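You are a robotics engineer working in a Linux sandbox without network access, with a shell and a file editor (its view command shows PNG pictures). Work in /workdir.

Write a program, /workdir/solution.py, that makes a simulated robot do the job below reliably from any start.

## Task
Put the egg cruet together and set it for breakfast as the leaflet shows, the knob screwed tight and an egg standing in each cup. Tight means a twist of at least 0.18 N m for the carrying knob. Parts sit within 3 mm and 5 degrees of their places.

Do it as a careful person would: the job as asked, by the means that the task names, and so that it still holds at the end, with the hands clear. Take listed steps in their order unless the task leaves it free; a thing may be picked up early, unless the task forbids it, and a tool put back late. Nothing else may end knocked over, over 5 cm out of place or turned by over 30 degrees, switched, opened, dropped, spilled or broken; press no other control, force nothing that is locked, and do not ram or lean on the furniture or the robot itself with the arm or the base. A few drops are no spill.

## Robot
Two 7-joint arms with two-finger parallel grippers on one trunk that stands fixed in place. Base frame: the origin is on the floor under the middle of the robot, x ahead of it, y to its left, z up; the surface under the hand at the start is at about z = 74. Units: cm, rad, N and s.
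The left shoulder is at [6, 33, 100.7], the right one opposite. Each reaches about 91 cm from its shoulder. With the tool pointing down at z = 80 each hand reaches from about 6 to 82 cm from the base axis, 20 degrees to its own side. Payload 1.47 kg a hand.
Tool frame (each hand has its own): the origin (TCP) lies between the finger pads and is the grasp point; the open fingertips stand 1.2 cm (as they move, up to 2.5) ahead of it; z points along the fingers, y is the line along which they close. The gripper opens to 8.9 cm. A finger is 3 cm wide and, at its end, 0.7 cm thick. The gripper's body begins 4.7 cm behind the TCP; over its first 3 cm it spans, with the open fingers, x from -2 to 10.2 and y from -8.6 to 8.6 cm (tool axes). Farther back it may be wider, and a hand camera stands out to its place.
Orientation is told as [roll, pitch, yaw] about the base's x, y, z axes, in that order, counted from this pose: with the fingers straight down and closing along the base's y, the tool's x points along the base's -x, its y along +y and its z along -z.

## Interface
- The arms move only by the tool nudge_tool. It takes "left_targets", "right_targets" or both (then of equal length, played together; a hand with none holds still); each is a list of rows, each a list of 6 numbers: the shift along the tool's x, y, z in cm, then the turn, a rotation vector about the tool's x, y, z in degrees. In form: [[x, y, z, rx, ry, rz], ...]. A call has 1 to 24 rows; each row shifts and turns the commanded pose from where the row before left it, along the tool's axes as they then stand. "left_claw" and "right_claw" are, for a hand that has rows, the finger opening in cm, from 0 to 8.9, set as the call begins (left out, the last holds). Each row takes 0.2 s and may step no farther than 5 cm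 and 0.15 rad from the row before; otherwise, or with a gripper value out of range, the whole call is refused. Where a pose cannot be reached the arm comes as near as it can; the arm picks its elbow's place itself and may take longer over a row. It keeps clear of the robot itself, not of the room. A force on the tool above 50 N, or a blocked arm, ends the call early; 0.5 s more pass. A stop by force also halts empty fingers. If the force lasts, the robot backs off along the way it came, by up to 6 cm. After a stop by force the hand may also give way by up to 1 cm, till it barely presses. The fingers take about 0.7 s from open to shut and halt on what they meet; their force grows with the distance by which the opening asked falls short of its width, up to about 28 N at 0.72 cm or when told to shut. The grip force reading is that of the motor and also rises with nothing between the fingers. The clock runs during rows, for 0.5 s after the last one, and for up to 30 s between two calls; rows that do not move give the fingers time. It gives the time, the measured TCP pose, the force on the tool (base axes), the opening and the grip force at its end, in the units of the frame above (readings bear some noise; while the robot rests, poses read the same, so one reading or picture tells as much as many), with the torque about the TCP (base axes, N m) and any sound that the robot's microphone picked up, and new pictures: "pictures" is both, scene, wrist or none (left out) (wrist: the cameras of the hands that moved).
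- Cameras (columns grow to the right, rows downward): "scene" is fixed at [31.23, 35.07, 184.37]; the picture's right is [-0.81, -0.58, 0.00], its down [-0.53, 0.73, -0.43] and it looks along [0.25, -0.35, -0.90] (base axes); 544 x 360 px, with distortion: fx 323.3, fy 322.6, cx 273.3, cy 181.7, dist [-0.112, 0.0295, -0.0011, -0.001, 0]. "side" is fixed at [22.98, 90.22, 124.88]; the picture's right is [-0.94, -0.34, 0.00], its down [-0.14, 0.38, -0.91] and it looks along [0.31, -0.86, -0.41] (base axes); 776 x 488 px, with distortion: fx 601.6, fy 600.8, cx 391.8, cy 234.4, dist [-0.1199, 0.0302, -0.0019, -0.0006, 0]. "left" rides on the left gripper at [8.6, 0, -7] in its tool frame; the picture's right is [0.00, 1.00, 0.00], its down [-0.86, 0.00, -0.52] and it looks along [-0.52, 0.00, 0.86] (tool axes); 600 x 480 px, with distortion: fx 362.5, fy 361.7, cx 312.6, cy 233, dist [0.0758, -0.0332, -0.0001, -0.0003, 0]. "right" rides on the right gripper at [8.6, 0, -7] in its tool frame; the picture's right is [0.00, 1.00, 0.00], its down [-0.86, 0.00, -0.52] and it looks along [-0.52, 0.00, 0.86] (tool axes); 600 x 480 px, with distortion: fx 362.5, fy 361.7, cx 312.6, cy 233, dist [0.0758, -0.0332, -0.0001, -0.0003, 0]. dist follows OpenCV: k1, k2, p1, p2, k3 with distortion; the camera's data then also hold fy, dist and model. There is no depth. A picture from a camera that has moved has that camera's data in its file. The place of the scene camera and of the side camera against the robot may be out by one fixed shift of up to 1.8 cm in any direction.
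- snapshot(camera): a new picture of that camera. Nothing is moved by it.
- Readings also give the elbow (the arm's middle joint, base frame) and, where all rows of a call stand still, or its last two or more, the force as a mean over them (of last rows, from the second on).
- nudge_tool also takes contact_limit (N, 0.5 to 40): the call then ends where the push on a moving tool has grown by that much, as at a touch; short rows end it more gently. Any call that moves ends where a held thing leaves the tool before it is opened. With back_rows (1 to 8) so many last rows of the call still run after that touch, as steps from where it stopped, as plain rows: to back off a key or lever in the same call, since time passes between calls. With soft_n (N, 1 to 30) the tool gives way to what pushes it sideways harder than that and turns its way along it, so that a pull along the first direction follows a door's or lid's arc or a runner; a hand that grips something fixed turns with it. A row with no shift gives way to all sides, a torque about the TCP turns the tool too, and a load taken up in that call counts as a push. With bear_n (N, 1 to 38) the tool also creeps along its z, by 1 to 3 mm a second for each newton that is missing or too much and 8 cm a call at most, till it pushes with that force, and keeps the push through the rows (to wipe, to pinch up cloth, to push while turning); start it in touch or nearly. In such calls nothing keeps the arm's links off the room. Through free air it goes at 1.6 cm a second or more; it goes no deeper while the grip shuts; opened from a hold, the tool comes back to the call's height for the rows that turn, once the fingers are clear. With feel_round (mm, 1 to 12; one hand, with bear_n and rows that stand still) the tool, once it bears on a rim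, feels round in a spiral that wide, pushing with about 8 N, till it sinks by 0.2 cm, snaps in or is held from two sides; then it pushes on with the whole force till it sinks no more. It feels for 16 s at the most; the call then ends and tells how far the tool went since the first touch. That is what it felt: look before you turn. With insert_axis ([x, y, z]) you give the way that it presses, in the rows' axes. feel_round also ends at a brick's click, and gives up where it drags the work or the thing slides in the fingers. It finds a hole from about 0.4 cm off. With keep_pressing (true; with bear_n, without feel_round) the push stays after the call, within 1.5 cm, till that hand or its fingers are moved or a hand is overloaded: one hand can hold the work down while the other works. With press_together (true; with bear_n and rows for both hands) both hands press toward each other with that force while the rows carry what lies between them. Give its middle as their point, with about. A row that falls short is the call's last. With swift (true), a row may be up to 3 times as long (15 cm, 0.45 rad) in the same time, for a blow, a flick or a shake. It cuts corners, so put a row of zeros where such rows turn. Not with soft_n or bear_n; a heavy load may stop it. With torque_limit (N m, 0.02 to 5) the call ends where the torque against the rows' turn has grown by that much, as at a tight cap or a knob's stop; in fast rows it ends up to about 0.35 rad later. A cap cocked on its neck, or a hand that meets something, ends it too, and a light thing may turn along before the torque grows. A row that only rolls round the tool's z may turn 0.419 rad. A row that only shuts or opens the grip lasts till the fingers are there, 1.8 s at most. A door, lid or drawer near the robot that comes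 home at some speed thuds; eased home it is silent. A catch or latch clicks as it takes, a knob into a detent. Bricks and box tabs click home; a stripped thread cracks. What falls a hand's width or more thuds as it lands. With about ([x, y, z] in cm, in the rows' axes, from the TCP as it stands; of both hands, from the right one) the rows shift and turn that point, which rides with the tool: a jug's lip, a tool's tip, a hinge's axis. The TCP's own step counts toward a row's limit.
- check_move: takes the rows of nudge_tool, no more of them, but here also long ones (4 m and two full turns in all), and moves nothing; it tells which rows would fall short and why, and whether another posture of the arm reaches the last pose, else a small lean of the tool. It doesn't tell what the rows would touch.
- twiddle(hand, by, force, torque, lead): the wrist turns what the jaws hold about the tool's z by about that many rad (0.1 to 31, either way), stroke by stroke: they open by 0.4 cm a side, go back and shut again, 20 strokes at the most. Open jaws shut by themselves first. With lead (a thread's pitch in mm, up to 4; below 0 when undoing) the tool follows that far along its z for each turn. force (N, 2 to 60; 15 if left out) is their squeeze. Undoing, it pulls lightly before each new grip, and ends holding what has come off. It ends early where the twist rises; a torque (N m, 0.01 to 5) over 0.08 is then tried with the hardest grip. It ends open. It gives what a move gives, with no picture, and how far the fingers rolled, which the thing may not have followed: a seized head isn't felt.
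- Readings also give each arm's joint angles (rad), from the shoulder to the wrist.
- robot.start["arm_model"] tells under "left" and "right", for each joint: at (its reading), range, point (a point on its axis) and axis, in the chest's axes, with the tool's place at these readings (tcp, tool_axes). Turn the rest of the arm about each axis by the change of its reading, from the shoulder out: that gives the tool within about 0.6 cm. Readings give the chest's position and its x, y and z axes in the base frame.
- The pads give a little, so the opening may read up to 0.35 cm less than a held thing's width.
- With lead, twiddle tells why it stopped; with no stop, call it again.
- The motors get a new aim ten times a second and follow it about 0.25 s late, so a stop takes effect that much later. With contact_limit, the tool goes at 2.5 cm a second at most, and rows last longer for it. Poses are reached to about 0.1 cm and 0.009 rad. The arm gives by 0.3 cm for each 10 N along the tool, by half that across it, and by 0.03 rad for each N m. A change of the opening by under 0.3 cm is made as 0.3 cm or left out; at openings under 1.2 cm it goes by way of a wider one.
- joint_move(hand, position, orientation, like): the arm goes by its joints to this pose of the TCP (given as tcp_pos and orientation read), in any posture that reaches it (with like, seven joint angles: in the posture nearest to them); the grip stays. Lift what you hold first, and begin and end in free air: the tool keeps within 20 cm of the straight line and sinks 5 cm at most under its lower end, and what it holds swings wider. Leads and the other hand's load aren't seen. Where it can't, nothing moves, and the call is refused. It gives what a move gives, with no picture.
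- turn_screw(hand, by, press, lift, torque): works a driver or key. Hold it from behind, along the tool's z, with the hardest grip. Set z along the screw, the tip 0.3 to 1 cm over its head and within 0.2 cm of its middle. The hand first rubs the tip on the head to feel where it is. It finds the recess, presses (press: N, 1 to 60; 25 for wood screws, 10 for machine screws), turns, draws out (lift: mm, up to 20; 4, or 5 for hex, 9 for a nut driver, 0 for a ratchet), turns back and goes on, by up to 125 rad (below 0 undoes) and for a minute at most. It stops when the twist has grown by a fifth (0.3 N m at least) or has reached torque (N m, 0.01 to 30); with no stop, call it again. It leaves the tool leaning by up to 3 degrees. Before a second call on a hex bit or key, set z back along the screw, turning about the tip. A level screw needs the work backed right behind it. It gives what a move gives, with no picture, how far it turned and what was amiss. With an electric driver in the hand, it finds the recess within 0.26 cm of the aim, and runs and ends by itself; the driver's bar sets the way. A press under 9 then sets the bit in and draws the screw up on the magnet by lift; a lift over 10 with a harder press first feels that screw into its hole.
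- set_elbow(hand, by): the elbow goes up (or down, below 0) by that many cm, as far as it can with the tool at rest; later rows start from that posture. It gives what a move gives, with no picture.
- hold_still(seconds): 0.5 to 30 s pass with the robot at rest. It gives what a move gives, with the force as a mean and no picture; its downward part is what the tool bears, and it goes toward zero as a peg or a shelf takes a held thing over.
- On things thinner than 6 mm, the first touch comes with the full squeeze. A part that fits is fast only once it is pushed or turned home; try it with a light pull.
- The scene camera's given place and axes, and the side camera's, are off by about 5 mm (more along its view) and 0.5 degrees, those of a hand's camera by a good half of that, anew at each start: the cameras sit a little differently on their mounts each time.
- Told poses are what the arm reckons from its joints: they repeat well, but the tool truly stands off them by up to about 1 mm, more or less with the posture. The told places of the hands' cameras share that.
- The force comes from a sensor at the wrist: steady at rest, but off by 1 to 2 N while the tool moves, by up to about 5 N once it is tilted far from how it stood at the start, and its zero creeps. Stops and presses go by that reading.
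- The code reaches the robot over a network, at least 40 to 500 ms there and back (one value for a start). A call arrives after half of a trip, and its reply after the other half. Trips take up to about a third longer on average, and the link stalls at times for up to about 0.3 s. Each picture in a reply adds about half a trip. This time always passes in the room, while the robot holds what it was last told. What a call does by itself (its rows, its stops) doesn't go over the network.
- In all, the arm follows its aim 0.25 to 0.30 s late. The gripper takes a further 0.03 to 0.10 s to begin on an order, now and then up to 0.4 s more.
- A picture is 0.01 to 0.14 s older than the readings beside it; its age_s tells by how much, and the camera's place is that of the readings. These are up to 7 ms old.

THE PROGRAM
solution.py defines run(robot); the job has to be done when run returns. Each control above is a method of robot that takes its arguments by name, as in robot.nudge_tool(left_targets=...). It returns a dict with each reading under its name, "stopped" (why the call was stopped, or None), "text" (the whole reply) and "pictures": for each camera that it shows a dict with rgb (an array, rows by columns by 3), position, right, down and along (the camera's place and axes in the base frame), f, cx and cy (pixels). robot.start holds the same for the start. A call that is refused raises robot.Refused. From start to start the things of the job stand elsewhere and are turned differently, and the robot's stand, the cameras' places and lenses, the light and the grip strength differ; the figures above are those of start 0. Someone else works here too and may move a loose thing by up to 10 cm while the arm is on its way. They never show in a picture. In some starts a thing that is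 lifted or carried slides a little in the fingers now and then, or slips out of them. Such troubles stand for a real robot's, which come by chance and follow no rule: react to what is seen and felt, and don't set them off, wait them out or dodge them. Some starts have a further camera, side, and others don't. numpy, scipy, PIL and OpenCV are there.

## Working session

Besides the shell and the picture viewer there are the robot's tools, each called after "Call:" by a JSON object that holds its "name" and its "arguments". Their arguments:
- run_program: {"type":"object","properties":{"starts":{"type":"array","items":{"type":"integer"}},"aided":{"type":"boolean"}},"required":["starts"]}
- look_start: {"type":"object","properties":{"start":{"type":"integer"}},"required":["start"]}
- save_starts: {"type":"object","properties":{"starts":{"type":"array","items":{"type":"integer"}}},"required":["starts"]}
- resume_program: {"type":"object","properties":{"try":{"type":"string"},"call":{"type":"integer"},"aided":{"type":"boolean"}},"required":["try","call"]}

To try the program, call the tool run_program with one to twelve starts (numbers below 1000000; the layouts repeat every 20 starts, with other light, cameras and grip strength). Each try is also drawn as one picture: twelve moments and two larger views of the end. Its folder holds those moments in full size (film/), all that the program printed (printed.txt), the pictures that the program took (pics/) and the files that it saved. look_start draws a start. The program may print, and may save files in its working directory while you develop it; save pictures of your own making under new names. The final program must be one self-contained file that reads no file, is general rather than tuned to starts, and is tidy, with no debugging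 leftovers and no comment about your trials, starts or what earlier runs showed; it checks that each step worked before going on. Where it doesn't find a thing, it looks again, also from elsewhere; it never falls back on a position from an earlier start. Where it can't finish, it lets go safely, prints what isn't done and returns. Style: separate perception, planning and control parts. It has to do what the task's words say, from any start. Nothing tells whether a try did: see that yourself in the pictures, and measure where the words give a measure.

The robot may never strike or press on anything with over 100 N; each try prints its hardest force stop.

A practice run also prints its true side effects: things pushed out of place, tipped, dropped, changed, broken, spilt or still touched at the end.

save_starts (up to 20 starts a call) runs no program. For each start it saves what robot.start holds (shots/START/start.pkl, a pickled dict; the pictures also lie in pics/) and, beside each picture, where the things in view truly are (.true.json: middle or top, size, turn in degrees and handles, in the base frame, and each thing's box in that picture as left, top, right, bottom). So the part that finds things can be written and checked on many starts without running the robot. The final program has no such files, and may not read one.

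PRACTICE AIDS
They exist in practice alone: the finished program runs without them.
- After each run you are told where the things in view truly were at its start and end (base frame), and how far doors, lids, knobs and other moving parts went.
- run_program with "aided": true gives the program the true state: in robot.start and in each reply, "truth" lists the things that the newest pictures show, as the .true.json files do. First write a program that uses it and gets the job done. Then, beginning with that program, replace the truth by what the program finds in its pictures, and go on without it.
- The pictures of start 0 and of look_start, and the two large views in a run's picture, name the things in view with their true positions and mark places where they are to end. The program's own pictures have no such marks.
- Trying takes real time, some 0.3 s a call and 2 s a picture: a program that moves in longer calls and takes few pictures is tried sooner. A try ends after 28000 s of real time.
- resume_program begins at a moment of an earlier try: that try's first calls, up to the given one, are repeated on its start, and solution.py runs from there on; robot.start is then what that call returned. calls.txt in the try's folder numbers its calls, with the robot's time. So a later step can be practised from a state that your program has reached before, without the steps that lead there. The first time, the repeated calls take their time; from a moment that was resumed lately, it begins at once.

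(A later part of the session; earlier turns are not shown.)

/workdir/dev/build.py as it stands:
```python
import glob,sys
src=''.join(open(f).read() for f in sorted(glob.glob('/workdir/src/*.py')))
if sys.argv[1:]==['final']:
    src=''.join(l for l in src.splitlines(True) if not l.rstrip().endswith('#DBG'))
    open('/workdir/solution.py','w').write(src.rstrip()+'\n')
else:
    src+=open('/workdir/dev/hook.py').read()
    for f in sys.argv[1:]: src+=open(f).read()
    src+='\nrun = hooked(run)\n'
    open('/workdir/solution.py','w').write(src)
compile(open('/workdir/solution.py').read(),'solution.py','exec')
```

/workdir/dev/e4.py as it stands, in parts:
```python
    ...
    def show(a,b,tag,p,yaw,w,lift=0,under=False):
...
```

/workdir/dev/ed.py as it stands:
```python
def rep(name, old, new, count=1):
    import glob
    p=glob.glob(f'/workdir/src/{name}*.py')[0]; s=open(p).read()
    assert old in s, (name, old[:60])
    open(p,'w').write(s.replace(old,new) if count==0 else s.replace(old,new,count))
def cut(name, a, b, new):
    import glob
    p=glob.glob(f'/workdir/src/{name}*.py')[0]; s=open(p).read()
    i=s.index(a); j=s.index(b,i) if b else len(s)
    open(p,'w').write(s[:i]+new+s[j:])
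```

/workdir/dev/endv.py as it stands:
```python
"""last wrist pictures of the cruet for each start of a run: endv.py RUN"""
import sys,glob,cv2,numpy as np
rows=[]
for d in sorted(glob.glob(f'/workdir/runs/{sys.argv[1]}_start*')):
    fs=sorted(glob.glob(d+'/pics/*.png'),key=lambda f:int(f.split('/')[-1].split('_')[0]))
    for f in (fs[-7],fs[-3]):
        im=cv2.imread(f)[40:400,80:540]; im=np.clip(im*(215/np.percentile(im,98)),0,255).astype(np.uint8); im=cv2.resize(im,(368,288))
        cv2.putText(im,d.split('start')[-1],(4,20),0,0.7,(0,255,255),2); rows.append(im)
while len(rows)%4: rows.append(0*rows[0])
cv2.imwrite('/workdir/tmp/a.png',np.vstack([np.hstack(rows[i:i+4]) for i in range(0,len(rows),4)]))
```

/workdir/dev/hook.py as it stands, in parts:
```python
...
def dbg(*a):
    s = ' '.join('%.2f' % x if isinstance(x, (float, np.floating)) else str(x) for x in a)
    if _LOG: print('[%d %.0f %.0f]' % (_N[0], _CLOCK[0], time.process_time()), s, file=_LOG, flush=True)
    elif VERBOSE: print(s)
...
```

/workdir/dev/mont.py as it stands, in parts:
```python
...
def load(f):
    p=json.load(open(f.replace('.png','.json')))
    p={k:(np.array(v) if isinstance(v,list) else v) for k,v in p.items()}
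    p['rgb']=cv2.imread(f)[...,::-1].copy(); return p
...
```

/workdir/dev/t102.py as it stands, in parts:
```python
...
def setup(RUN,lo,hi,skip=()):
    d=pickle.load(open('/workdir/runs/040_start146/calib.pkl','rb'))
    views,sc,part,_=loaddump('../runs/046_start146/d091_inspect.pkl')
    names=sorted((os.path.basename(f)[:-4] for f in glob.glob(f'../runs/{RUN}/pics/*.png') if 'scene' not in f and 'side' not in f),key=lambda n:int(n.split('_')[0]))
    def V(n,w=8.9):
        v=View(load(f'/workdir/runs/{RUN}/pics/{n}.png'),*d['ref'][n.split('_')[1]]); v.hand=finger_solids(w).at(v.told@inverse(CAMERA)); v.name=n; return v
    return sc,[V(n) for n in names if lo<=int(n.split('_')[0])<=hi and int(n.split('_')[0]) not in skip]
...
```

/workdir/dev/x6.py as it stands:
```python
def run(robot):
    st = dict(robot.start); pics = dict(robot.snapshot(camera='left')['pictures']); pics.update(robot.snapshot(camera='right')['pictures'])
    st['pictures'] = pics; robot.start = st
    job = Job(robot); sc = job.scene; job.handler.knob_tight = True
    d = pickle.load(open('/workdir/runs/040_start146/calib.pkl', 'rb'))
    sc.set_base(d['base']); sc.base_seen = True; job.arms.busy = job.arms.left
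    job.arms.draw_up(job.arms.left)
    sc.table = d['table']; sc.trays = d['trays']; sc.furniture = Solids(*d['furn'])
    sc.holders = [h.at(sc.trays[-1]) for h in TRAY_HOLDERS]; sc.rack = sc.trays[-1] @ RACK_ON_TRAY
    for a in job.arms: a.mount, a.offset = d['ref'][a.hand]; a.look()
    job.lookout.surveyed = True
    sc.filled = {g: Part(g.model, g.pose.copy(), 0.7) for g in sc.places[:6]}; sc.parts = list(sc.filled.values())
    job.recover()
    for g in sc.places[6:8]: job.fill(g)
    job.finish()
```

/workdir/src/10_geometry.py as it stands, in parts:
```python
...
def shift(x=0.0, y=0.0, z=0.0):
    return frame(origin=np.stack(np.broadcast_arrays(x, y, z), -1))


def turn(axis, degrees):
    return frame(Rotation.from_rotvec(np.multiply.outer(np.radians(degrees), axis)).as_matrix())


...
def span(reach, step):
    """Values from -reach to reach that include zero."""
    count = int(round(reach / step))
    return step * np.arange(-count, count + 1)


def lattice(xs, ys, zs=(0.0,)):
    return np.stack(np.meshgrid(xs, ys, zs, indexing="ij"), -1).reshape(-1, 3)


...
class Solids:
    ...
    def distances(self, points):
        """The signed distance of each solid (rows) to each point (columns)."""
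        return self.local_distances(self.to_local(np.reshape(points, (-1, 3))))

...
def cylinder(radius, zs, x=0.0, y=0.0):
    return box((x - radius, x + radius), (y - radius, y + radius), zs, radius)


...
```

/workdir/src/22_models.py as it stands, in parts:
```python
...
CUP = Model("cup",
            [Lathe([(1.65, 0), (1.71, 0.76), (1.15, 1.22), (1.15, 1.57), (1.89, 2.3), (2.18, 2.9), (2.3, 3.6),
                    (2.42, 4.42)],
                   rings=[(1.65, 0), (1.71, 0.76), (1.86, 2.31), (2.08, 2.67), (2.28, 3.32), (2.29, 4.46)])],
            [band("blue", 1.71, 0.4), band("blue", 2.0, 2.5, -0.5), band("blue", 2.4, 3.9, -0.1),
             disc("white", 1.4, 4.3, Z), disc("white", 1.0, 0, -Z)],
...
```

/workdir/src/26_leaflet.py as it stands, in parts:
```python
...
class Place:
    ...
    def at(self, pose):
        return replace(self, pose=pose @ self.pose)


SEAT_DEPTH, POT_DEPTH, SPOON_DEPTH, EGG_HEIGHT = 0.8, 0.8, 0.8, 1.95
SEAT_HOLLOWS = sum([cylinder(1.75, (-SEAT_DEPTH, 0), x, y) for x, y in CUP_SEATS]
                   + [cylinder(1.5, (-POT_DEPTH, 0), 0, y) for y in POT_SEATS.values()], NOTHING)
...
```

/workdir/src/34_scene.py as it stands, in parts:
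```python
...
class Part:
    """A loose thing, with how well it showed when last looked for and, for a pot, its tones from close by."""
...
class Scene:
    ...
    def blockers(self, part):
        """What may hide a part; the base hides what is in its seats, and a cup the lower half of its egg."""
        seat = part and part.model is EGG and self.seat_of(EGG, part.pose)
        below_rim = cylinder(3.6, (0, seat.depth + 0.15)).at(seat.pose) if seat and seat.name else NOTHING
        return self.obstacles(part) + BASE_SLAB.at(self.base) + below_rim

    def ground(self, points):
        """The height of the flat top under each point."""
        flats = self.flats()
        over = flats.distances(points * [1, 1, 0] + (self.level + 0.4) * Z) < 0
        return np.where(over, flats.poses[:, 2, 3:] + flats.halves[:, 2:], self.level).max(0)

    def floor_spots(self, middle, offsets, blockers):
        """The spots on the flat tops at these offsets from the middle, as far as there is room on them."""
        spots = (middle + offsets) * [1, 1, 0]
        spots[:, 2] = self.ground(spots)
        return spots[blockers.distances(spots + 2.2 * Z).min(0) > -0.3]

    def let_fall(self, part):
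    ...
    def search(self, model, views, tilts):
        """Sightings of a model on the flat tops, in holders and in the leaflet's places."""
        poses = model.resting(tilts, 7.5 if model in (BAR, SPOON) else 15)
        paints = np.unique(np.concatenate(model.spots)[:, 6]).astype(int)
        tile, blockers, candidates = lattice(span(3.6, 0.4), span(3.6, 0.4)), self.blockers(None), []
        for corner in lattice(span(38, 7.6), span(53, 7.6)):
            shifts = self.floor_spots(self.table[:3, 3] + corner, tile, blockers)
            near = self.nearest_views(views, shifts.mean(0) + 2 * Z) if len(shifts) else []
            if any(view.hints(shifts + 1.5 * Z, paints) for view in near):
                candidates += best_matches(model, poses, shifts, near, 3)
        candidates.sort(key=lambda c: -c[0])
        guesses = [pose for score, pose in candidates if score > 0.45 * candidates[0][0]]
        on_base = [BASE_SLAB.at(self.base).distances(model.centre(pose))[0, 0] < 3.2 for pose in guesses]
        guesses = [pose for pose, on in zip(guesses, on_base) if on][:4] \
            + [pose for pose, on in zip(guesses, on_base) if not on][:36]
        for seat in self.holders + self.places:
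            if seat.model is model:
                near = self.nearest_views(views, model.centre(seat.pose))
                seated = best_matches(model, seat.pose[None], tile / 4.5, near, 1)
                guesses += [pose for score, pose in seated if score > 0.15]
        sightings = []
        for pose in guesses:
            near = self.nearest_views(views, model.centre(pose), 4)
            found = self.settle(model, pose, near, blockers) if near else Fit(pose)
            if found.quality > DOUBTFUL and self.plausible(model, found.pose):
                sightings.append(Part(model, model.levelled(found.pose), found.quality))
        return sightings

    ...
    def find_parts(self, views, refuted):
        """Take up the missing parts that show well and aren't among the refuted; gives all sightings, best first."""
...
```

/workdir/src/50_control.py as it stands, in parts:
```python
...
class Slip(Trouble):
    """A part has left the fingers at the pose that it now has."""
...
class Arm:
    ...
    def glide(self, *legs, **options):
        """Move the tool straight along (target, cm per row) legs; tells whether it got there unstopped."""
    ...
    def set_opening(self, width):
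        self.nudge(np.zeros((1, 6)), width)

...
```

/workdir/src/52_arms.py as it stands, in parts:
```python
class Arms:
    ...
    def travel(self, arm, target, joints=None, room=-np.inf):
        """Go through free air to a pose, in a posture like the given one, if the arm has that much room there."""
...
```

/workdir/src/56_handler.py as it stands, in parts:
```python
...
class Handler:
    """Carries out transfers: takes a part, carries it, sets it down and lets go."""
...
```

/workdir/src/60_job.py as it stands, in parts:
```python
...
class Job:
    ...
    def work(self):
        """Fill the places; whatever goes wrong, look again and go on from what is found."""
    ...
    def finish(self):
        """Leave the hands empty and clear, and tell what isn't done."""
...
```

View /workdir/tmp/a.png

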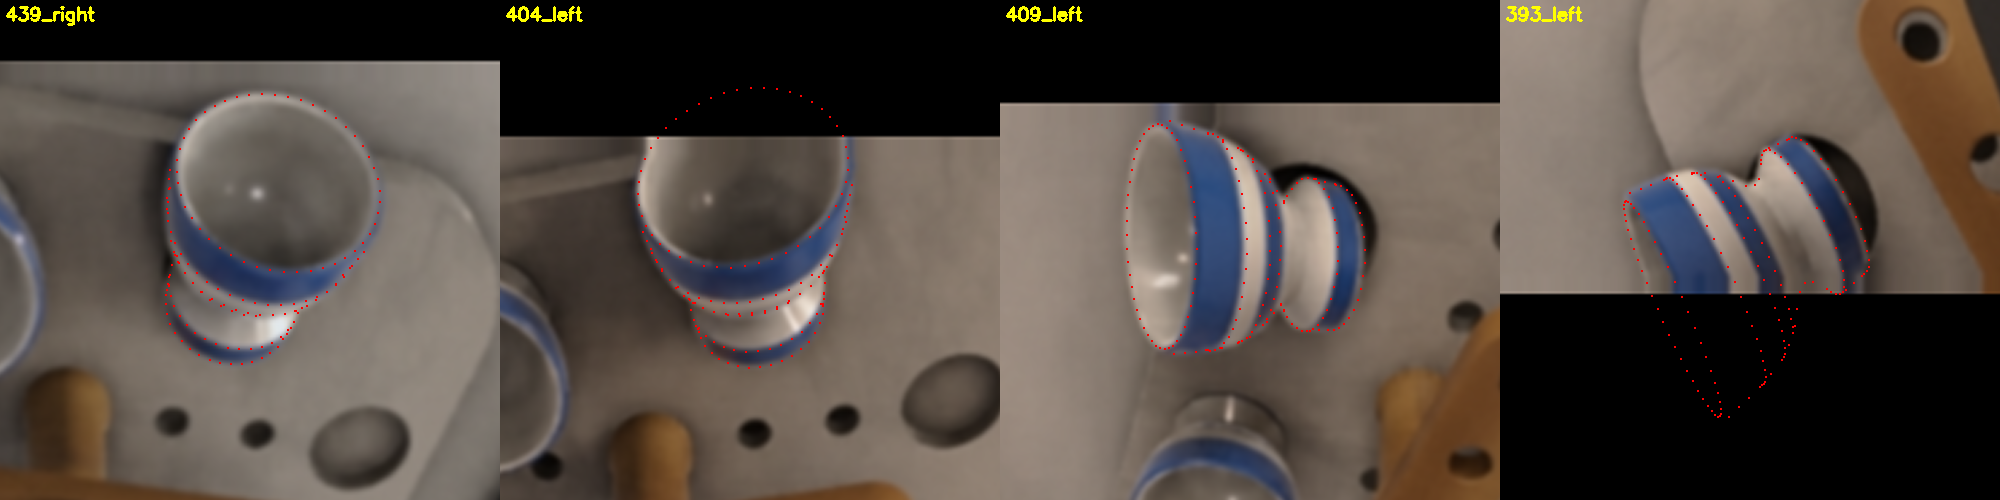

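```bash
cd /workdir/dev; cat > e67.py <<'E'
from ed import *
rep('34','''        """The spots on the flat tops at these offsets from the middle, as far as there is room on them."""
        spots = (middle + offsets) * [1, 1, 0]
        spots[:, 2] = self.ground(spots)
        return spots[blockers.distances(spots + 2.2 * Z).min(0) > -0.3]
''','''        """The spots on the flat tops and down in the seats at these offsets from the middle, where there is room."""
        spots = (middle + offsets) * [1, 1, 0]
        spots[:, 2] = self.ground(spots)
        free = blockers.distances(spots + 2.2 * Z).min(0) > -0.3
        hollow = SEAT_HOLLOWS.at(self.base).distances(spots).min(0) < 0.2
        return np.vstack([spots[free], spots[free & hollow] - SEAT_DEPTH * Z])
''')
rep('34','''        tile, blockers, candidates = lattice(span(3.6, 0.4), span(3.6, 0.4)), self.blockers(None), []
        for corner in lattice(span(38, 7.6), span(53, 7.6)):
            shifts = self.floor_spots(self.table[:3, 3] + corner, tile, blockers)
''','''        tile, blockers, candidates = lattice(span(3.6, 0.4), span(3.6, 0.4)), self.blockers(None), []
        taken = sum((cylinder(2.3, (-5, 5)).at(shift(*part.centre)) for part in self.parts
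                     if part.model is model and model.turned), blockers)
        for corner in lattice(span(38, 7.6), span(53, 7.6)):
            shifts = self.floor_spots(self.table[:3, 3] + corner, tile, taken)
''')
rep('34','''zip(guesses, on_base) if on][:4]''','''zip(guesses, on_base) if on][:8]''')
E
python e67.py; python t102.py; cat > t103.py <<'E'
from t102 import *
lib.VERBOSE=False
sc,views=setup('045_start146',384,5000)
print(len(views))
for k in range(0,len(views)-20,40):
    vs=views[k:k+26]; parts=list(sc.parts); t=time.time()
    sc.find_parts(vs,[]); print(vs[0].name,[(show(p.model,p.pose),round(p.quality,2)) for p in sc.parts if p not in parts],'%.0fs'%(time.time()-t),flush=True); sc.parts=parts
    for v in vs: v.__dict__.pop('cues',0); v.__dict__.pop('grain',0)
E
python t103.py
```

```text
['439_right', '404_left', '409_left', '393_left']
[57.44 11.05 77.29] t65 h-177 0.6884976781815288 True
    [57.71 10.81 77.74] t79 h180 -> [57.44 11.05 77.3 ] t65 h-177 0.69
    [57.71 11.61 76.94] t79 h-165 -> [57.44 11.05 77.29] t65 h-177 0.69
    [60.91  3.21 77.74] t79 h165 -> [60.13  3.47 77.64] t54 h164 0.26
    [56.11 10.81 77.91] t0 h0 -> [56.03 10.75 77.91] t0 h-45 0.26
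    [60.91  4.01 77.74] t79 h180 -> [60.13  3.98 77.72] t54 h-176 0.28
    [57.31  0.01 77.91] t0 h0 -> [57.38  0.01 77.91] t0 h40 0.14
    [69.71  5.61 77.74] t79 h-135 -> [69.34  4.59 77.17] t45 h-147 0.26
    [62.91 -1.59 77.91] t0 h0 -> [63.16 -1.5  78.16] t10 h154 0.19
    [68.49  3.94 77.11] t0 h-102 -> [68.35  3.94 77.11] t0 h-13 0.69
    [68.38 10.96 77.12] t0 h-102 -> [68.25 11.06 77.11] t0 h79 0.81
    [58.91  4.   77.1 ] t0 h-102 -> [58.81  3.9  77.11] t0 h-157 0.78
    [59.51 10.57 77.11] t0 h-102 -> [59.52 10.85 76.77] t15 h-56 0.15
[('[57.44 11.05 77.3 ] t65 h-177', np.float64(0.69)), ('[57.44 11.05 77.29] t65 h-177', np.float64(0.69)), ('[56.03 10.75 77.91] t0 h-45', np.float64(0.26)), ('[ 99.4  -29.85  75.43] t79 h145', np.float64(0.33))]
    [57.31 10.81 77.43] t60 h180 -> [57.44 11.05 77.3 ] t65 h-177 0.70
    [56.51 10.81 78.23] t60 h180 -> [56.79 11.03 77.85] t60 h-176 0.30
    [55.71 10.81 78.81] t150 h0 -> [55.68 10.79 78.48] t150 h11 0.26
    [61.31 -0.79 78.44] t30 h150 -> [61.42 -0.53 78.44] t34 h172 0.12
    [60.51  2.81 78.23] t60 h150 -> [59.86  3.51 77.64] t44 h162 0.37
    [57.71 -0.79 78.44] t30 h120 -> [58.23 -0.88 78.45] t37 h136 0.14
    [57.31 11.61 77.43] t60 h-165 -> [57.43 11.05 77.3 ] t65 h-177 0.70
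    [56.51 11.61 78.44] t30 h-135 -> [56.78 11.29 78.46] t33 h-151 0.15
    [68.49  3.94 77.11] t0 h-102 -> [68.35  3.94 77.11] t0 h-13 0.69
    [68.38 10.96 77.12] t0 h-102 -> [68.25 11.06 77.11] t0 h79 0.81
    [58.91  4.   77.1 ] t0 h-102 -> [58.81  3.9  77.11] t0 h-157 0.78
    [59.51 10.57 77.11] t0 h-102 -> [59.52 10.85 76.77] t15 h-56 0.15
[('[57.44 11.05 77.3 ] t65 h-177', np.float64(0.7)), ('[56.79 11.03 77.85] t60 h-176', np.float64(0.3)), ('[55.68 10.79 78.48] t150 h11', np.float64(0.26)), ('[57.43 11.05 77.3 ] t65 h-177', np.float64(0.7))]
30 [(np.float64(0.3), '[55.44 10.66 76.77] t30 h150'), (np.float64(0.3), '[57.04 10.66 77.64] t30 h150')]
45 [(np.float64(0.3), '[57.44 11.06 78.43] t45 h-165'), (np.float64(0.3), '[56.24 11.06 78.43] t45 h165')]
60 [(np.float64(0.48), '[57.44 11.06 77.43] t60 h180'), (np.float64(0.28), '[56.64 11.06 78.23] t60 h180')]
65 [(np.float64(0.55), '[57.44 11.06 77.33] t65 h180'), (np.float64(0.28), '[56.64 11.06 78.13] t65 h180')]
70 [(np.float64(0.5), '[57.44 11.06 77.21] t70 h180'), (np.float64(0.26), '[57.44 10.26 78.01] t70 h165')]
79 [(np.float64(0.32), '[57.84 10.66 76.94] t79 h180'), (np.float64(0.24), '[57.84 11.46 77.74] t79 h-165')]
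431
384_left [('[57.43 11.07 77.34] t65 h-177', np.float64(0.68))] 7s
528_left [('[57.46 11.07 77.32] t65 h-177', np.float64(0.65))] 5s
679_right [('[57.46 11.04 77.3 ] t65 h-177', np.float64(0.74))] 6s
824_left [('[57.46 11.04 77.25] t66 h-177', np.float64(0.58))] 6s
969_left [('[57.41 11.05 77.31] t65 h-177', np.float64(0.72))] 7s
1136_left [('[57.44 11.05 77.33] t65 h-177', np.float64(0.72))] 6s
1286_left [('[57.43 11.04 77.29] t65 h-177', np.float64(0.72))] 6s
1435_right [('[57.42 11.06 77.29] t65 h-177', np.float64(0.76))] 7s
1568_right [('[57.44 11.05 77.28] t65 h-177', np.float64(0.71))] 6s
1705_right [('[57.44 11.06 77.27] t65 h-177', np.float64(0.71))] 6s
1855_left [('[57.44 11.04 77.29] t65 h-177', np.float64(0.71))] 6s
```

```bash
cd /workdir/dev; python build.py x6.py; (OMP_NUM_THREADS=1 python t81.py 1 > ../tmp/t81.out 2>&1 &); cat t95.py
```

```text
from lib import *
import sys
from multiprocessing import Pool
VERBOSE=False
import lib; lib.VERBOSE=False
def one(f):
    try: views,sc,part,d=loaddump(f)
    except Exception: return None
    if part.model is not SPOON: return None
    sc.parts.append(part); ok=sc.locate(part,views)
    return f,ok,part.quality,part.pose
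if __name__=='__main__':
    fs=[]
    for r in sorted(glob.glob('../runs/02[5-8]_*')+glob.glob('../runs/041*')+glob.glob('../runs/043*')):
        import re
        ns=set(re.findall(r'^\[(\d+) \S+ \S+\] locate spoon \[',open(r+'/log.txt').read(),re.M))
        fs+=[f'{r}/d{int(n):03d}_inspect.pkl' for n in ns]
    fs=[f for f in sorted(fs) if os.path.exists(f)]
    print(len(fs))
    with Pool(os.cpu_count()) as p: res=[r for r in p.map(one,fs,2) if r]
    pickle.dump(res,open(f'../tmp/{sys.argv[1]}.pkl','wb'))
```

Call:
{"name": "resume_program", "arguments": {"try": "045_start146", "call": 327}}

```text
start 146: the program ran to its end; ended at 1036 s after 143 calls; force stops 0; side effects: none; picture: runs/047_start146/film.png
truly, at the start (base frame, cm): wooden column middle [48.9, 28.4, 75.2], turned -91.0 degrees; spoon bar middle [77.0, 40.5, 75.4], turned 37.0 degrees; egg cup middle [57.4, 45.0, 77.1], turned -90.0 degrees; boiled egg middle [49.3, -21.6, 76.8], turned 2.0 degrees; egg cup middle [64.8, 26.8, 77.1], turned -170.0 degrees; boiled egg middle [49.4, -5.4, 76.8], turned 118.0 degrees; egg cup middle [65.9, 45.0, 77.1], turned -90.0 degrees; boiled egg middle [63.8, -16.3, 77.7], turned 153.0 degrees; egg cup middle [65.9, 36.5, 77.1], turned -90.0 degrees; boiled egg middle [71.8, -20.2, 77.5], turned -97.0 degrees; egg spoon middle [75.7, -9.4, 80.7], turned -92.0 degrees; egg spoon middle [75.6, -13.9, 80.7], turned -92.0 degrees; egg spoon middle [75.4, -18.4, 80.7], turned -92.0 degrees; egg spoon middle [75.2, -22.9, 80.7], turned -92.0 degrees; salt pot middle [64.7, -29.2, 77.7], turned -16.0 degrees; pepper pot middle [75.5, -31.9, 77.7], turned -137.0 degrees
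truly, at the end (base frame, cm): wooden column middle [63.4, 7.6, 78.1], turned -54.0 degrees; spoon bar middle [63.4, 7.5, 81.1], turned 91.0 degrees; egg cup middle [58.8, 11.1, 77.1], turned 60.0 degrees; boiled egg middle [49.3, -21.6, 76.8], turned 2.0 degrees; egg cup middle [58.7, 3.9, 77.1], turned 31.0 degrees; boiled egg middle [68.3, 4.0, 79.7], turned 137.0 degrees; egg cup middle [68.2, 11.2, 77.1], turned -90.0 degrees; boiled egg middle [63.8, -16.3, 77.7], turned 153.0 degrees; egg cup middle [68.2, 4.0, 77.1], turned -102.0 degrees; boiled egg middle [71.8, -20.2, 77.5], turned -97.0 degrees; egg spoon middle [75.7, -9.4, 80.7], turned -92.0 degrees; salt pot middle [64.7, -29.2, 77.7], turned -16.0 degrees; pepper pot middle [75.5, -31.9, 77.7], turned -137.0 degrees; carrying knob middle [63.4, 7.6, 84.4], turned 154.0 degrees; serving board middle [65.4, 36.0, 74.4], turned -90.0 degrees; serving board middle [66.9, -19.5, 75.9], turned -92.0 degrees
not done: egg 2, egg 3, egg 4, salt pot, pepper pot, spoon 1, spoon 2, spoon 3, spoon 4
```

```bash
cd /workdir/dev; cp -r ../src ../bak/src_c13a; sed '/job.recover()/,$d' x6.py > x7.py; cat >> x7.py <<'E'
    globals()['MOST_SETBACKS'] = 14
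    cup = Part(CUP, pickle.load(open('/workdir/tmp/cup146.pkl', 'rb')), 0.7); sc.parts.append(cup)
    sc.places = sc.places[:13]
    todo = ['cup 4', 'cup 4', 'egg 2', 'egg 4', 'salt pot', 'salt pot', 'pepper pot']
    _deliver = Handler.deliver; rng = np.random.default_rng(5)
    def deliver(self, arm, grip, target, reach):
        if target.name in todo:
            todo.remove(target.name)
            self.arms.travel(arm, shift(z=target.rise) @ reach.tool, reach.joints)
            arm.glide((shift(*rng.normal(size=2) * 1.0, 0.5) @ arm.pose @ turn(Y, rng.normal() * 5), 0.5), contact_limit=3)
            hold, arm.hold = arm.hold, None
            hold.part.pose = arm.pose @ hold.pose; arm.set_opening(arm.width + 0.8)
            dbg('TEST DROP', target.name, arm.pose[:3, 3])
            raise Slip(hold.part)
        _deliver(self, arm, grip, target, reach)
    Handler.deliver = deliver
    job.work()
    job.finish()
E
python build.py x7.py; cat ../tmp/t81.out
```

```text
029_start126 no base
029_start127 no base
029_start128 no base
029_start129 no base
029_start130 no base
029_start131 no base
030_start132 no base
030_start133 no base
030_start134 no base
030_start135 no base
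030_start136 no base
030_start137 no base
032_start120 no base
032_start121 no base
032_start122 no base
032_start123 no base
032_start138 no base
032_start139 no base
033_start123 no base
033_start127 no base
033_start131 no base
033_start137 no base
033_start139 no base
033_start63 no base
034_start124 no base
034_start125 no base
034_start143 no base
034_start147 no base
034_start151 no base
034_start159 no base
035_start140 no base
035_start146 no base
035_start148 no base
035_start154 no base
035_start155 no base
035_start157 no base
036_start146 no base
037_start146 no base
038_start146 no base
039_start146 no base
040_start146 no base
041_start146 no base
042_start146 no base
043_start146 no base
044_start146 no base
045_start141 white 150 cup:61,60,57,55 pot:69,63 kno: | 
045_start142 white 161 cup:71,69,68,68 pot:77,62 kno:54 | knob [66.85 18.22 76.36] t85 h-39
045_start146 white 149 cup:71,69,68,66 pot:80,52 kno:52 | knob [58.89 38.34 76.13] t85 h-74
045_start149 white 152 cup:73,72,69,57 pot:81,61 kno:57 | knob [61.34 36.12 76.12] t85 h-173
045_start150 short 11
045_start152 white 148 cup:68,66,62,62 pot:78,59 kno:55 | knob [52.17 20.41 75.8 ] t98 h-160
046_start146 no base
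```

Call:
{"name": "resume_program", "arguments": {"try": "045_start146", "call": 327}}

```text
start 146: the program ran to its end; ended at 2813 s after 1178 calls; force stops 0; side effects: none; picture: runs/048_start146/film.png
truly, at the start (base frame, cm): wooden column middle [48.9, 28.4, 75.2], turned -91.0 degrees; spoon bar middle [77.0, 40.5, 75.4], turned 37.0 degrees; egg cup middle [57.4, 45.0, 77.1], turned -90.0 degrees; boiled egg middle [49.3, -21.6, 76.8], turned 2.0 degrees; egg cup middle [64.8, 26.8, 77.1], turned -170.0 degrees; boiled egg middle [49.4, -5.4, 76.8], turned 118.0 degrees; egg cup middle [65.9, 45.0, 77.1], turned -90.0 degrees; boiled egg middle [63.8, -16.3, 77.7], turned 153.0 degrees; egg cup middle [65.9, 36.5, 77.1], turned -90.0 degrees; boiled egg middle [71.8, -20.2, 77.5], turned -97.0 degrees; egg spoon middle [75.7, -9.4, 80.7], turned -92.0 degrees; egg spoon middle [75.6, -13.9, 80.7], turned -92.0 degrees; egg spoon middle [75.4, -18.4, 80.7], turned -92.0 degrees; egg spoon middle [75.2, -22.9, 80.7], turned -92.0 degrees; salt pot middle [64.7, -29.2, 77.7], turned -16.0 degrees; pepper pot middle [75.5, -31.9, 77.7], turned -137.0 degrees
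truly, at the end (base frame, cm): wooden column middle [62.5, 7.5, 78.1], turned -49.0 degrees; spoon bar middle [62.6, 7.4, 81.1], turned 96.0 degrees; egg cup middle [63.4, 13.1, 77.7], turned 132.0 degrees; boiled egg middle [49.3, -21.6, 76.8], turned 2.0 degrees; egg cup middle [58.2, 3.4, 77.1], turned 36.0 degrees; boiled egg middle [49.4, -5.4, 76.8], turned 118.0 degrees; egg cup middle [67.0, 11.3, 77.1], turned -70.0 degrees; boiled egg middle [63.8, -16.3, 77.7], turned 153.0 degrees; egg cup middle [67.7, 4.3, 77.1], turned -97.0 degrees; boiled egg middle [71.8, -20.2, 77.5], turned -97.0 degrees; egg spoon middle [75.7, -9.4, 80.7], turned -92.0 degrees; egg spoon middle [75.6, -13.9, 80.7], turned -92.0 degrees; egg spoon middle [75.4, -18.4, 80.7], turned -92.0 degrees; egg spoon middle [75.2, -22.9, 80.7], turned -92.0 degrees; salt pot middle [64.7, -29.2, 77.7], turned -16.0 degrees; pepper pot middle [75.5, -31.9, 77.7], turned -137.0 degrees
setback: the cup slipped out of the fingers
setback: the fingers didn't close on the cup as they should
setback: the cup couldn't be lifted
setback: the cup couldn't be lifted
setback: the cup couldn't be lifted
setback: the cup couldn't be lifted
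setback: the cup couldn't be lifted
setback: the cup couldn't be lifted
setback: the cup couldn't be lifted
setback: the cup couldn't be lifted
setback: the cup couldn't be lifted
setback: the cup couldn't be lifted
setback: the cup couldn't be lifted
setback: the cup couldn't be lifted
not done: cup 4, egg 1, egg 2, egg 3, egg 4, salt pot, pepper pot
```

```bash
cd /workdir; grep -v "confirm\|tour\|no route\|gone \[\]\| base \[" runs/048_start146/log.txt | cut -c1-190 | sed -n 22,120p; cd dev; python endv.py 048_start146; ls ../runs/048_start146/*.pkl | wc -l
```

```text
[174 1054 17] near [59.61 12.81 77.37] t65 h67 0.67
[174 1054 17] locate cup [59.61 12.81 77.37] t65 h67 q 0.70 0.93 1.9 ERR [ -5.19 -13.99   0.27] truth tilt 0
[180 1065 17] locate cup [59.6  12.83 77.36] t65 h67 q 0.64 0.82 1.9 ERR [ -5.2  -13.97   0.26] truth tilt 0
[180 1065 24] plan cup 4 ['L:4.2(t28>0)@t999 fetch']
[182 1075 24] ready [ 0.07 -0.06 -0.  ] q 0.73 0.71 0.5 opening 8.97
[184 1080 24] closed cup 0.76 [ 0.15  3.92 -2.87] [ 0.08  0.14 -0.26]
[184 1080 24] width 0.76
[186 1085 24] TROUBLE the fingers didn't close on the cup as they should
[187 1088 24] LOOK AGAIN
[255 1199 28] tipped [61.84 15.01 77.93] t60 h70 0.06 [58.84 10.86 76.78] t11 h-108 0.11
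[255 1199 29] near [64.61 13.55 77.75] t79 h85 0.53
[255 1199 29] locate cup [64.61 13.55 77.75] t79 h85 q 0.67 0.71 1.2 ERR [ -0.19 -13.25   0.65] truth tilt 0
[262 1213 30] locate cup [64.73 13.51 77.76] t79 h85 q 0.76 0.80 1.7 ERR [ -0.07 -13.29   0.66] truth tilt 0
[262 1213 30] plan cup 4 ['L:1.4+1.2+1.4(t34>45)']
[265 1218 30] ready [-0.02  0.04 -0.  ] q 0.91 1.00 1.0 opening 7.30
[267 1224 30] closed cup 4.75 [ 0.33 -0.44 -0.34] [ 0.06 -0.   -0.03]
[268 1224 30] held 4.75 [ 0.06 -0.04 -0.04] q 0.76 1.00 1.0 ERR [ -0.2  -13.16   0.69] truth tilt 0
[269 1226 30]    >> nudge_tool stopped in row 4 (left hand): touch | 
[272 1230 30] TROUBLE the cup couldn't be lifted
[273 1233 30] LOOK AGAIN
[340 1339 33] locate cup [64.65 13.51 77.76] t79 h86 q 0.77 0.79 1.6 ERR [ -0.15 -13.29   0.66] truth tilt 0
[340 1339 33] plan cup 4 ['L:0.9+1.6+1.6(t49>30)']
[345 1349 33] ready [ 0.    0.04 -0.  ] q 0.80 0.91 0.7 opening 7.30
[347 1354 33] closed cup 4.71 [ 1.48  0.5  -1.66] [-0.01  0.02 -0.04]
[348 1355 33] held 4.71 [0.02 0.04 0.02] q 0.70 1.00 0.6 ERR [ -0.1  -13.33   0.68] truth tilt 0
[349 1357 33]    >> nudge_tool stopped in row 5 (left hand): touch | 
[352 1361 33] TROUBLE the cup couldn't be lifted
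[353 1366 33] LOOK AGAIN
[422 1480 36] locate cup [64.74 13.41 77.76] t79 h85 q 0.77 0.79 1.6 ERR [ -0.06 -13.39   0.66] truth tilt 0
[422 1480 36] plan cup 4 ['L:0.9+2.8+1.0(t64>15)']
[428 1491 37] ready [-0.04  0.01 -0.  ] q 0.75 0.92 0.8 opening 7.30
[430 1497 37] closed cup 4.71 [-0.16  0.53 -0.32] [-0.05 -0.09 -0.15]
[431 1498 37] held 4.71 [-0.01  0.02 -0.02] q 0.75 0.87 0.7 ERR [ -0.06 -13.36   0.68] truth tilt 0
[432 1499 37]    >> nudge_tool stopped in row 5 (left hand): touch | 
[435 1504 37] TROUBLE the cup couldn't be lifted
[436 1509 37] LOOK AGAIN
[505 1620 39] locate cup [64.79 13.39 77.76] t79 h85 q 0.77 0.82 1.6 ERR [ -0.01 -13.41   0.66] truth tilt 0
[505 1620 40] plan cup 4 ['L:0.9+4.0+1.0(t71>8)']
[511 1631 40] ready [-0.02  0.03 -0.  ] q 0.74 0.78 0.8 opening 7.30
[513 1636 40] closed cup 4.71 [-0.19 -0.2   0.05] [ 0.02 -0.02 -0.03]
[514 1637 40] held 4.71 [0.02 0.02 0.05] q 0.79 0.84 0.7 ERR [  0.01 -13.44   0.63] truth tilt 0
[515 1638 40]    >> nudge_tool stopped in row 5 (left hand): touch | 
[518 1642 40] TROUBLE the cup couldn't be lifted
[519 1647 40] LOOK AGAIN
[588 1757 43] locate cup [64.77 13.31 77.76] t79 h85 q 0.79 0.85 1.6 ERR [ -0.03 -13.49   0.66] truth tilt 0
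[588 1757 51] plan cup 4 ['L:0.9+2.1+0.2(t4>4)@t79', 'R:0.4+0.8+0.7(t49>30)']
[590 1768 51] ready [-0.01  0.06 -0.  ] q 0.75 0.71 0.8 opening 7.30
[592 1774 51] closed cup 4.75 [0.12 0.19 0.09] [ 0.01 -0.01  0.02]
[593 1774 52] held 4.75 [-0.03 -0.04  0.  ] q 0.69 1.00 1.0 ERR [ -0.05 -13.45   0.62] truth tilt 0
[594 1776 52]    >> nudge_tool stopped in row 4 (left hand): touch | 
[597 1780 52] TROUBLE the cup couldn't be lifted
[598 1783 52] LOOK AGAIN
[666 1898 54] locate cup [64.86 13.23 77.76] t79 h84 q 0.80 0.88 1.6 ERR [  0.06 -13.57   0.66] truth tilt 0
[666 1898 62] plan cup 4 ['L:0.9+2.8+0.5(t19>19)@t79', 'R:0.4+0.8+0.7(t49>30)']
[671 1915 62] ready [ 0.06  0.01 -0.  ] q 0.69 0.67 0.5 opening 7.30
[673 1920 62] closed cup 4.75 [-0.04 -0.4  -0.01] [ 0.01  0.01 -0.02]
[674 1921 62] held 4.75 [ 0.03 -0.07  0.01] q 0.36 0.81 0.3 ERR [  0.12 -13.61   0.64] truth tilt 0
[675 1923 62]    >> nudge_tool stopped in row 5 (left hand): touch | 
[678 1927 62] TROUBLE the cup couldn't be lifted
[679 1930 62] LOOK AGAIN
[747 2037 65] locate cup [68.11 11.3  77.43] t12 h-11 q 0.79 0.73 1.9 ERR [  3.31 -15.5    0.33] truth tilt 0
[754 2048 65] locate cup [64.95 13.19 77.76] t79 h84 q 0.80 0.84 1.6 ERR [  0.15 -13.61   0.66] truth tilt 0
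[754 2048 80] plan cup 4 ['R:2.2(t28>0)@t999 fetch']
[760 2074 80] ready [-0.05  0.06  0.  ] q 0.75 0.88 0.7 opening 6.06
[762 2079 80] closed cup 4.83 [-0.2   0.03 -0.03] [ 0.01  0.02 -0.04]
[763 2081 80]    >> nudge_tool stopped in row 5 (right hand): touch | 
[766 2085 80] TROUBLE the cup couldn't be lifted
[767 2089 80] LOOK AGAIN
[833 2193 83] locate cup [64.94 13.24 77.76] t79 h83 q 0.81 0.85 1.6 ERR [  0.14 -13.56   0.66] truth tilt 0
[833 2193 92] plan cup 4 ['L:0.9+6.2+0.9(t71>8)']
[840 2214 92] ready [-0.07 -0.01  0.  ] q 0.77 0.85 0.9 opening 7.30
[842 2220 92] closed cup 4.86 [ 0.09 -0.03 -0.03] [-0.01  0.   -0.02]
[843 2221 92] held 4.86 [-0.01 -0.04  0.01] q 0.80 0.82 0.8 ERR [  0.06 -13.6    0.65] truth tilt 0
[844 2223 92]    >> nudge_tool stopped in row 5 (left hand): touch | 
[847 2227 92] TROUBLE the cup couldn't be lifted
[848 2232 92] LOOK AGAIN
[917 2348 94] locate cup [64.84 13.2  77.76] t79 h83 q 0.79 0.85 1.6 ERR [  0.04 -13.6    0.66] truth tilt 0
[917 2348 107] plan cup 4 ['L:2.5(t12>0)@t999 fetch']
[919 2363 107] ready [-0.03  0.06 -0.  ] q 0.75 0.86 0.8 opening 6.15
[921 2369 107] closed cup 4.86 [0.21 0.08 0.02] [-0.01 -0.   -0.03]
[922 2371 107]    >> nudge_tool stopped in row 5 (left hand): touch | 
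[925 2376 107] TROUBLE the cup couldn't be lifted
[926 2380 107] LOOK AGAIN
[994 2486 109] locate cup [64.76 12.96 77.76] t79 h82 q 0.78 0.89 1.6 ERR [ -0.04 -13.84   0.66] truth tilt 0
[994 2486 116] plan cup 4 ['R:3.8(t37>0)@t999 fetch']
[1000 2503 116] ready [-0.04  0.05  0.  ] q 0.75 0.85 0.8 opening 7.38
[1002 2508 116] closed cup 4.79 [-0.21 -0.04 -0.05] [-0.01 -0.02  0.02]
[1003 2510 116]    >> nudge_tool stopped in row 5 (right hand): touch | 
[1006 2514 116] TROUBLE the cup couldn't be lifted
[1007 2518 116] LOOK AGAIN
[1074 2628 118] locate cup [64.68 12.95 77.75] t79 h81 q 0.76 0.86 1.5 ERR [ -0.12 -13.85   0.65] truth tilt 0
[1074 2628 123] plan cup 4 ['L:4.1(t29>0)@t999 fetch']
[1076 2636 123] ready [-0.03  0.02 -0.  ] q 0.77 1.00 1.0 opening 7.49
[1078 2641 123] closed cup 4.86 [0.56 0.25 0.35] [ 0.11 -0.05  0.06]
[1079 2643 123]    >> nudge_tool stopped in row 5 (left hand): touch | 
[1082 2648 123] TROUBLE the cup couldn't be lifted
[1083 2651 123] LOOK AGAIN
[1150 2756 126] locate cup [66.96 11.3  77.12] t0 h-4 q 0.73 0.81 1.8 ERR [  2.16 -15.5    0.02] truth tilt 0
[1157 2769 126] locate cup [63.4  13.06 77.77] t78 h81 q 0.81 0.82 1.6 ERR [ -1.4  -13.74   0.67] truth tilt 0
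43Traceback (most recent call last):
  File "/workdir/dev/endv.py", line 10, in <module>
    cv2.imwrite('/workdir/tmp/a.png',np.vstack([np.hstack(rows[i:i+4]) for i in range(0,len(rows),4)]))
                                     ~~~~~~~~~^^^^^^^^^^^^^^^^^^^^^^^^^^^^^^^^^^^^^^^^^^^^^^^^^^^^^^^^
    return _nx.concatenate(arrs, 0, dtype=dtype, casting=casting)
           ~~~~~~~~~~~~~~~^^^^^^^^^^^^^^^^^^^^^^^^^^^^^^^^^^^^^^^
ValueError: need at least one array to concatenate
```

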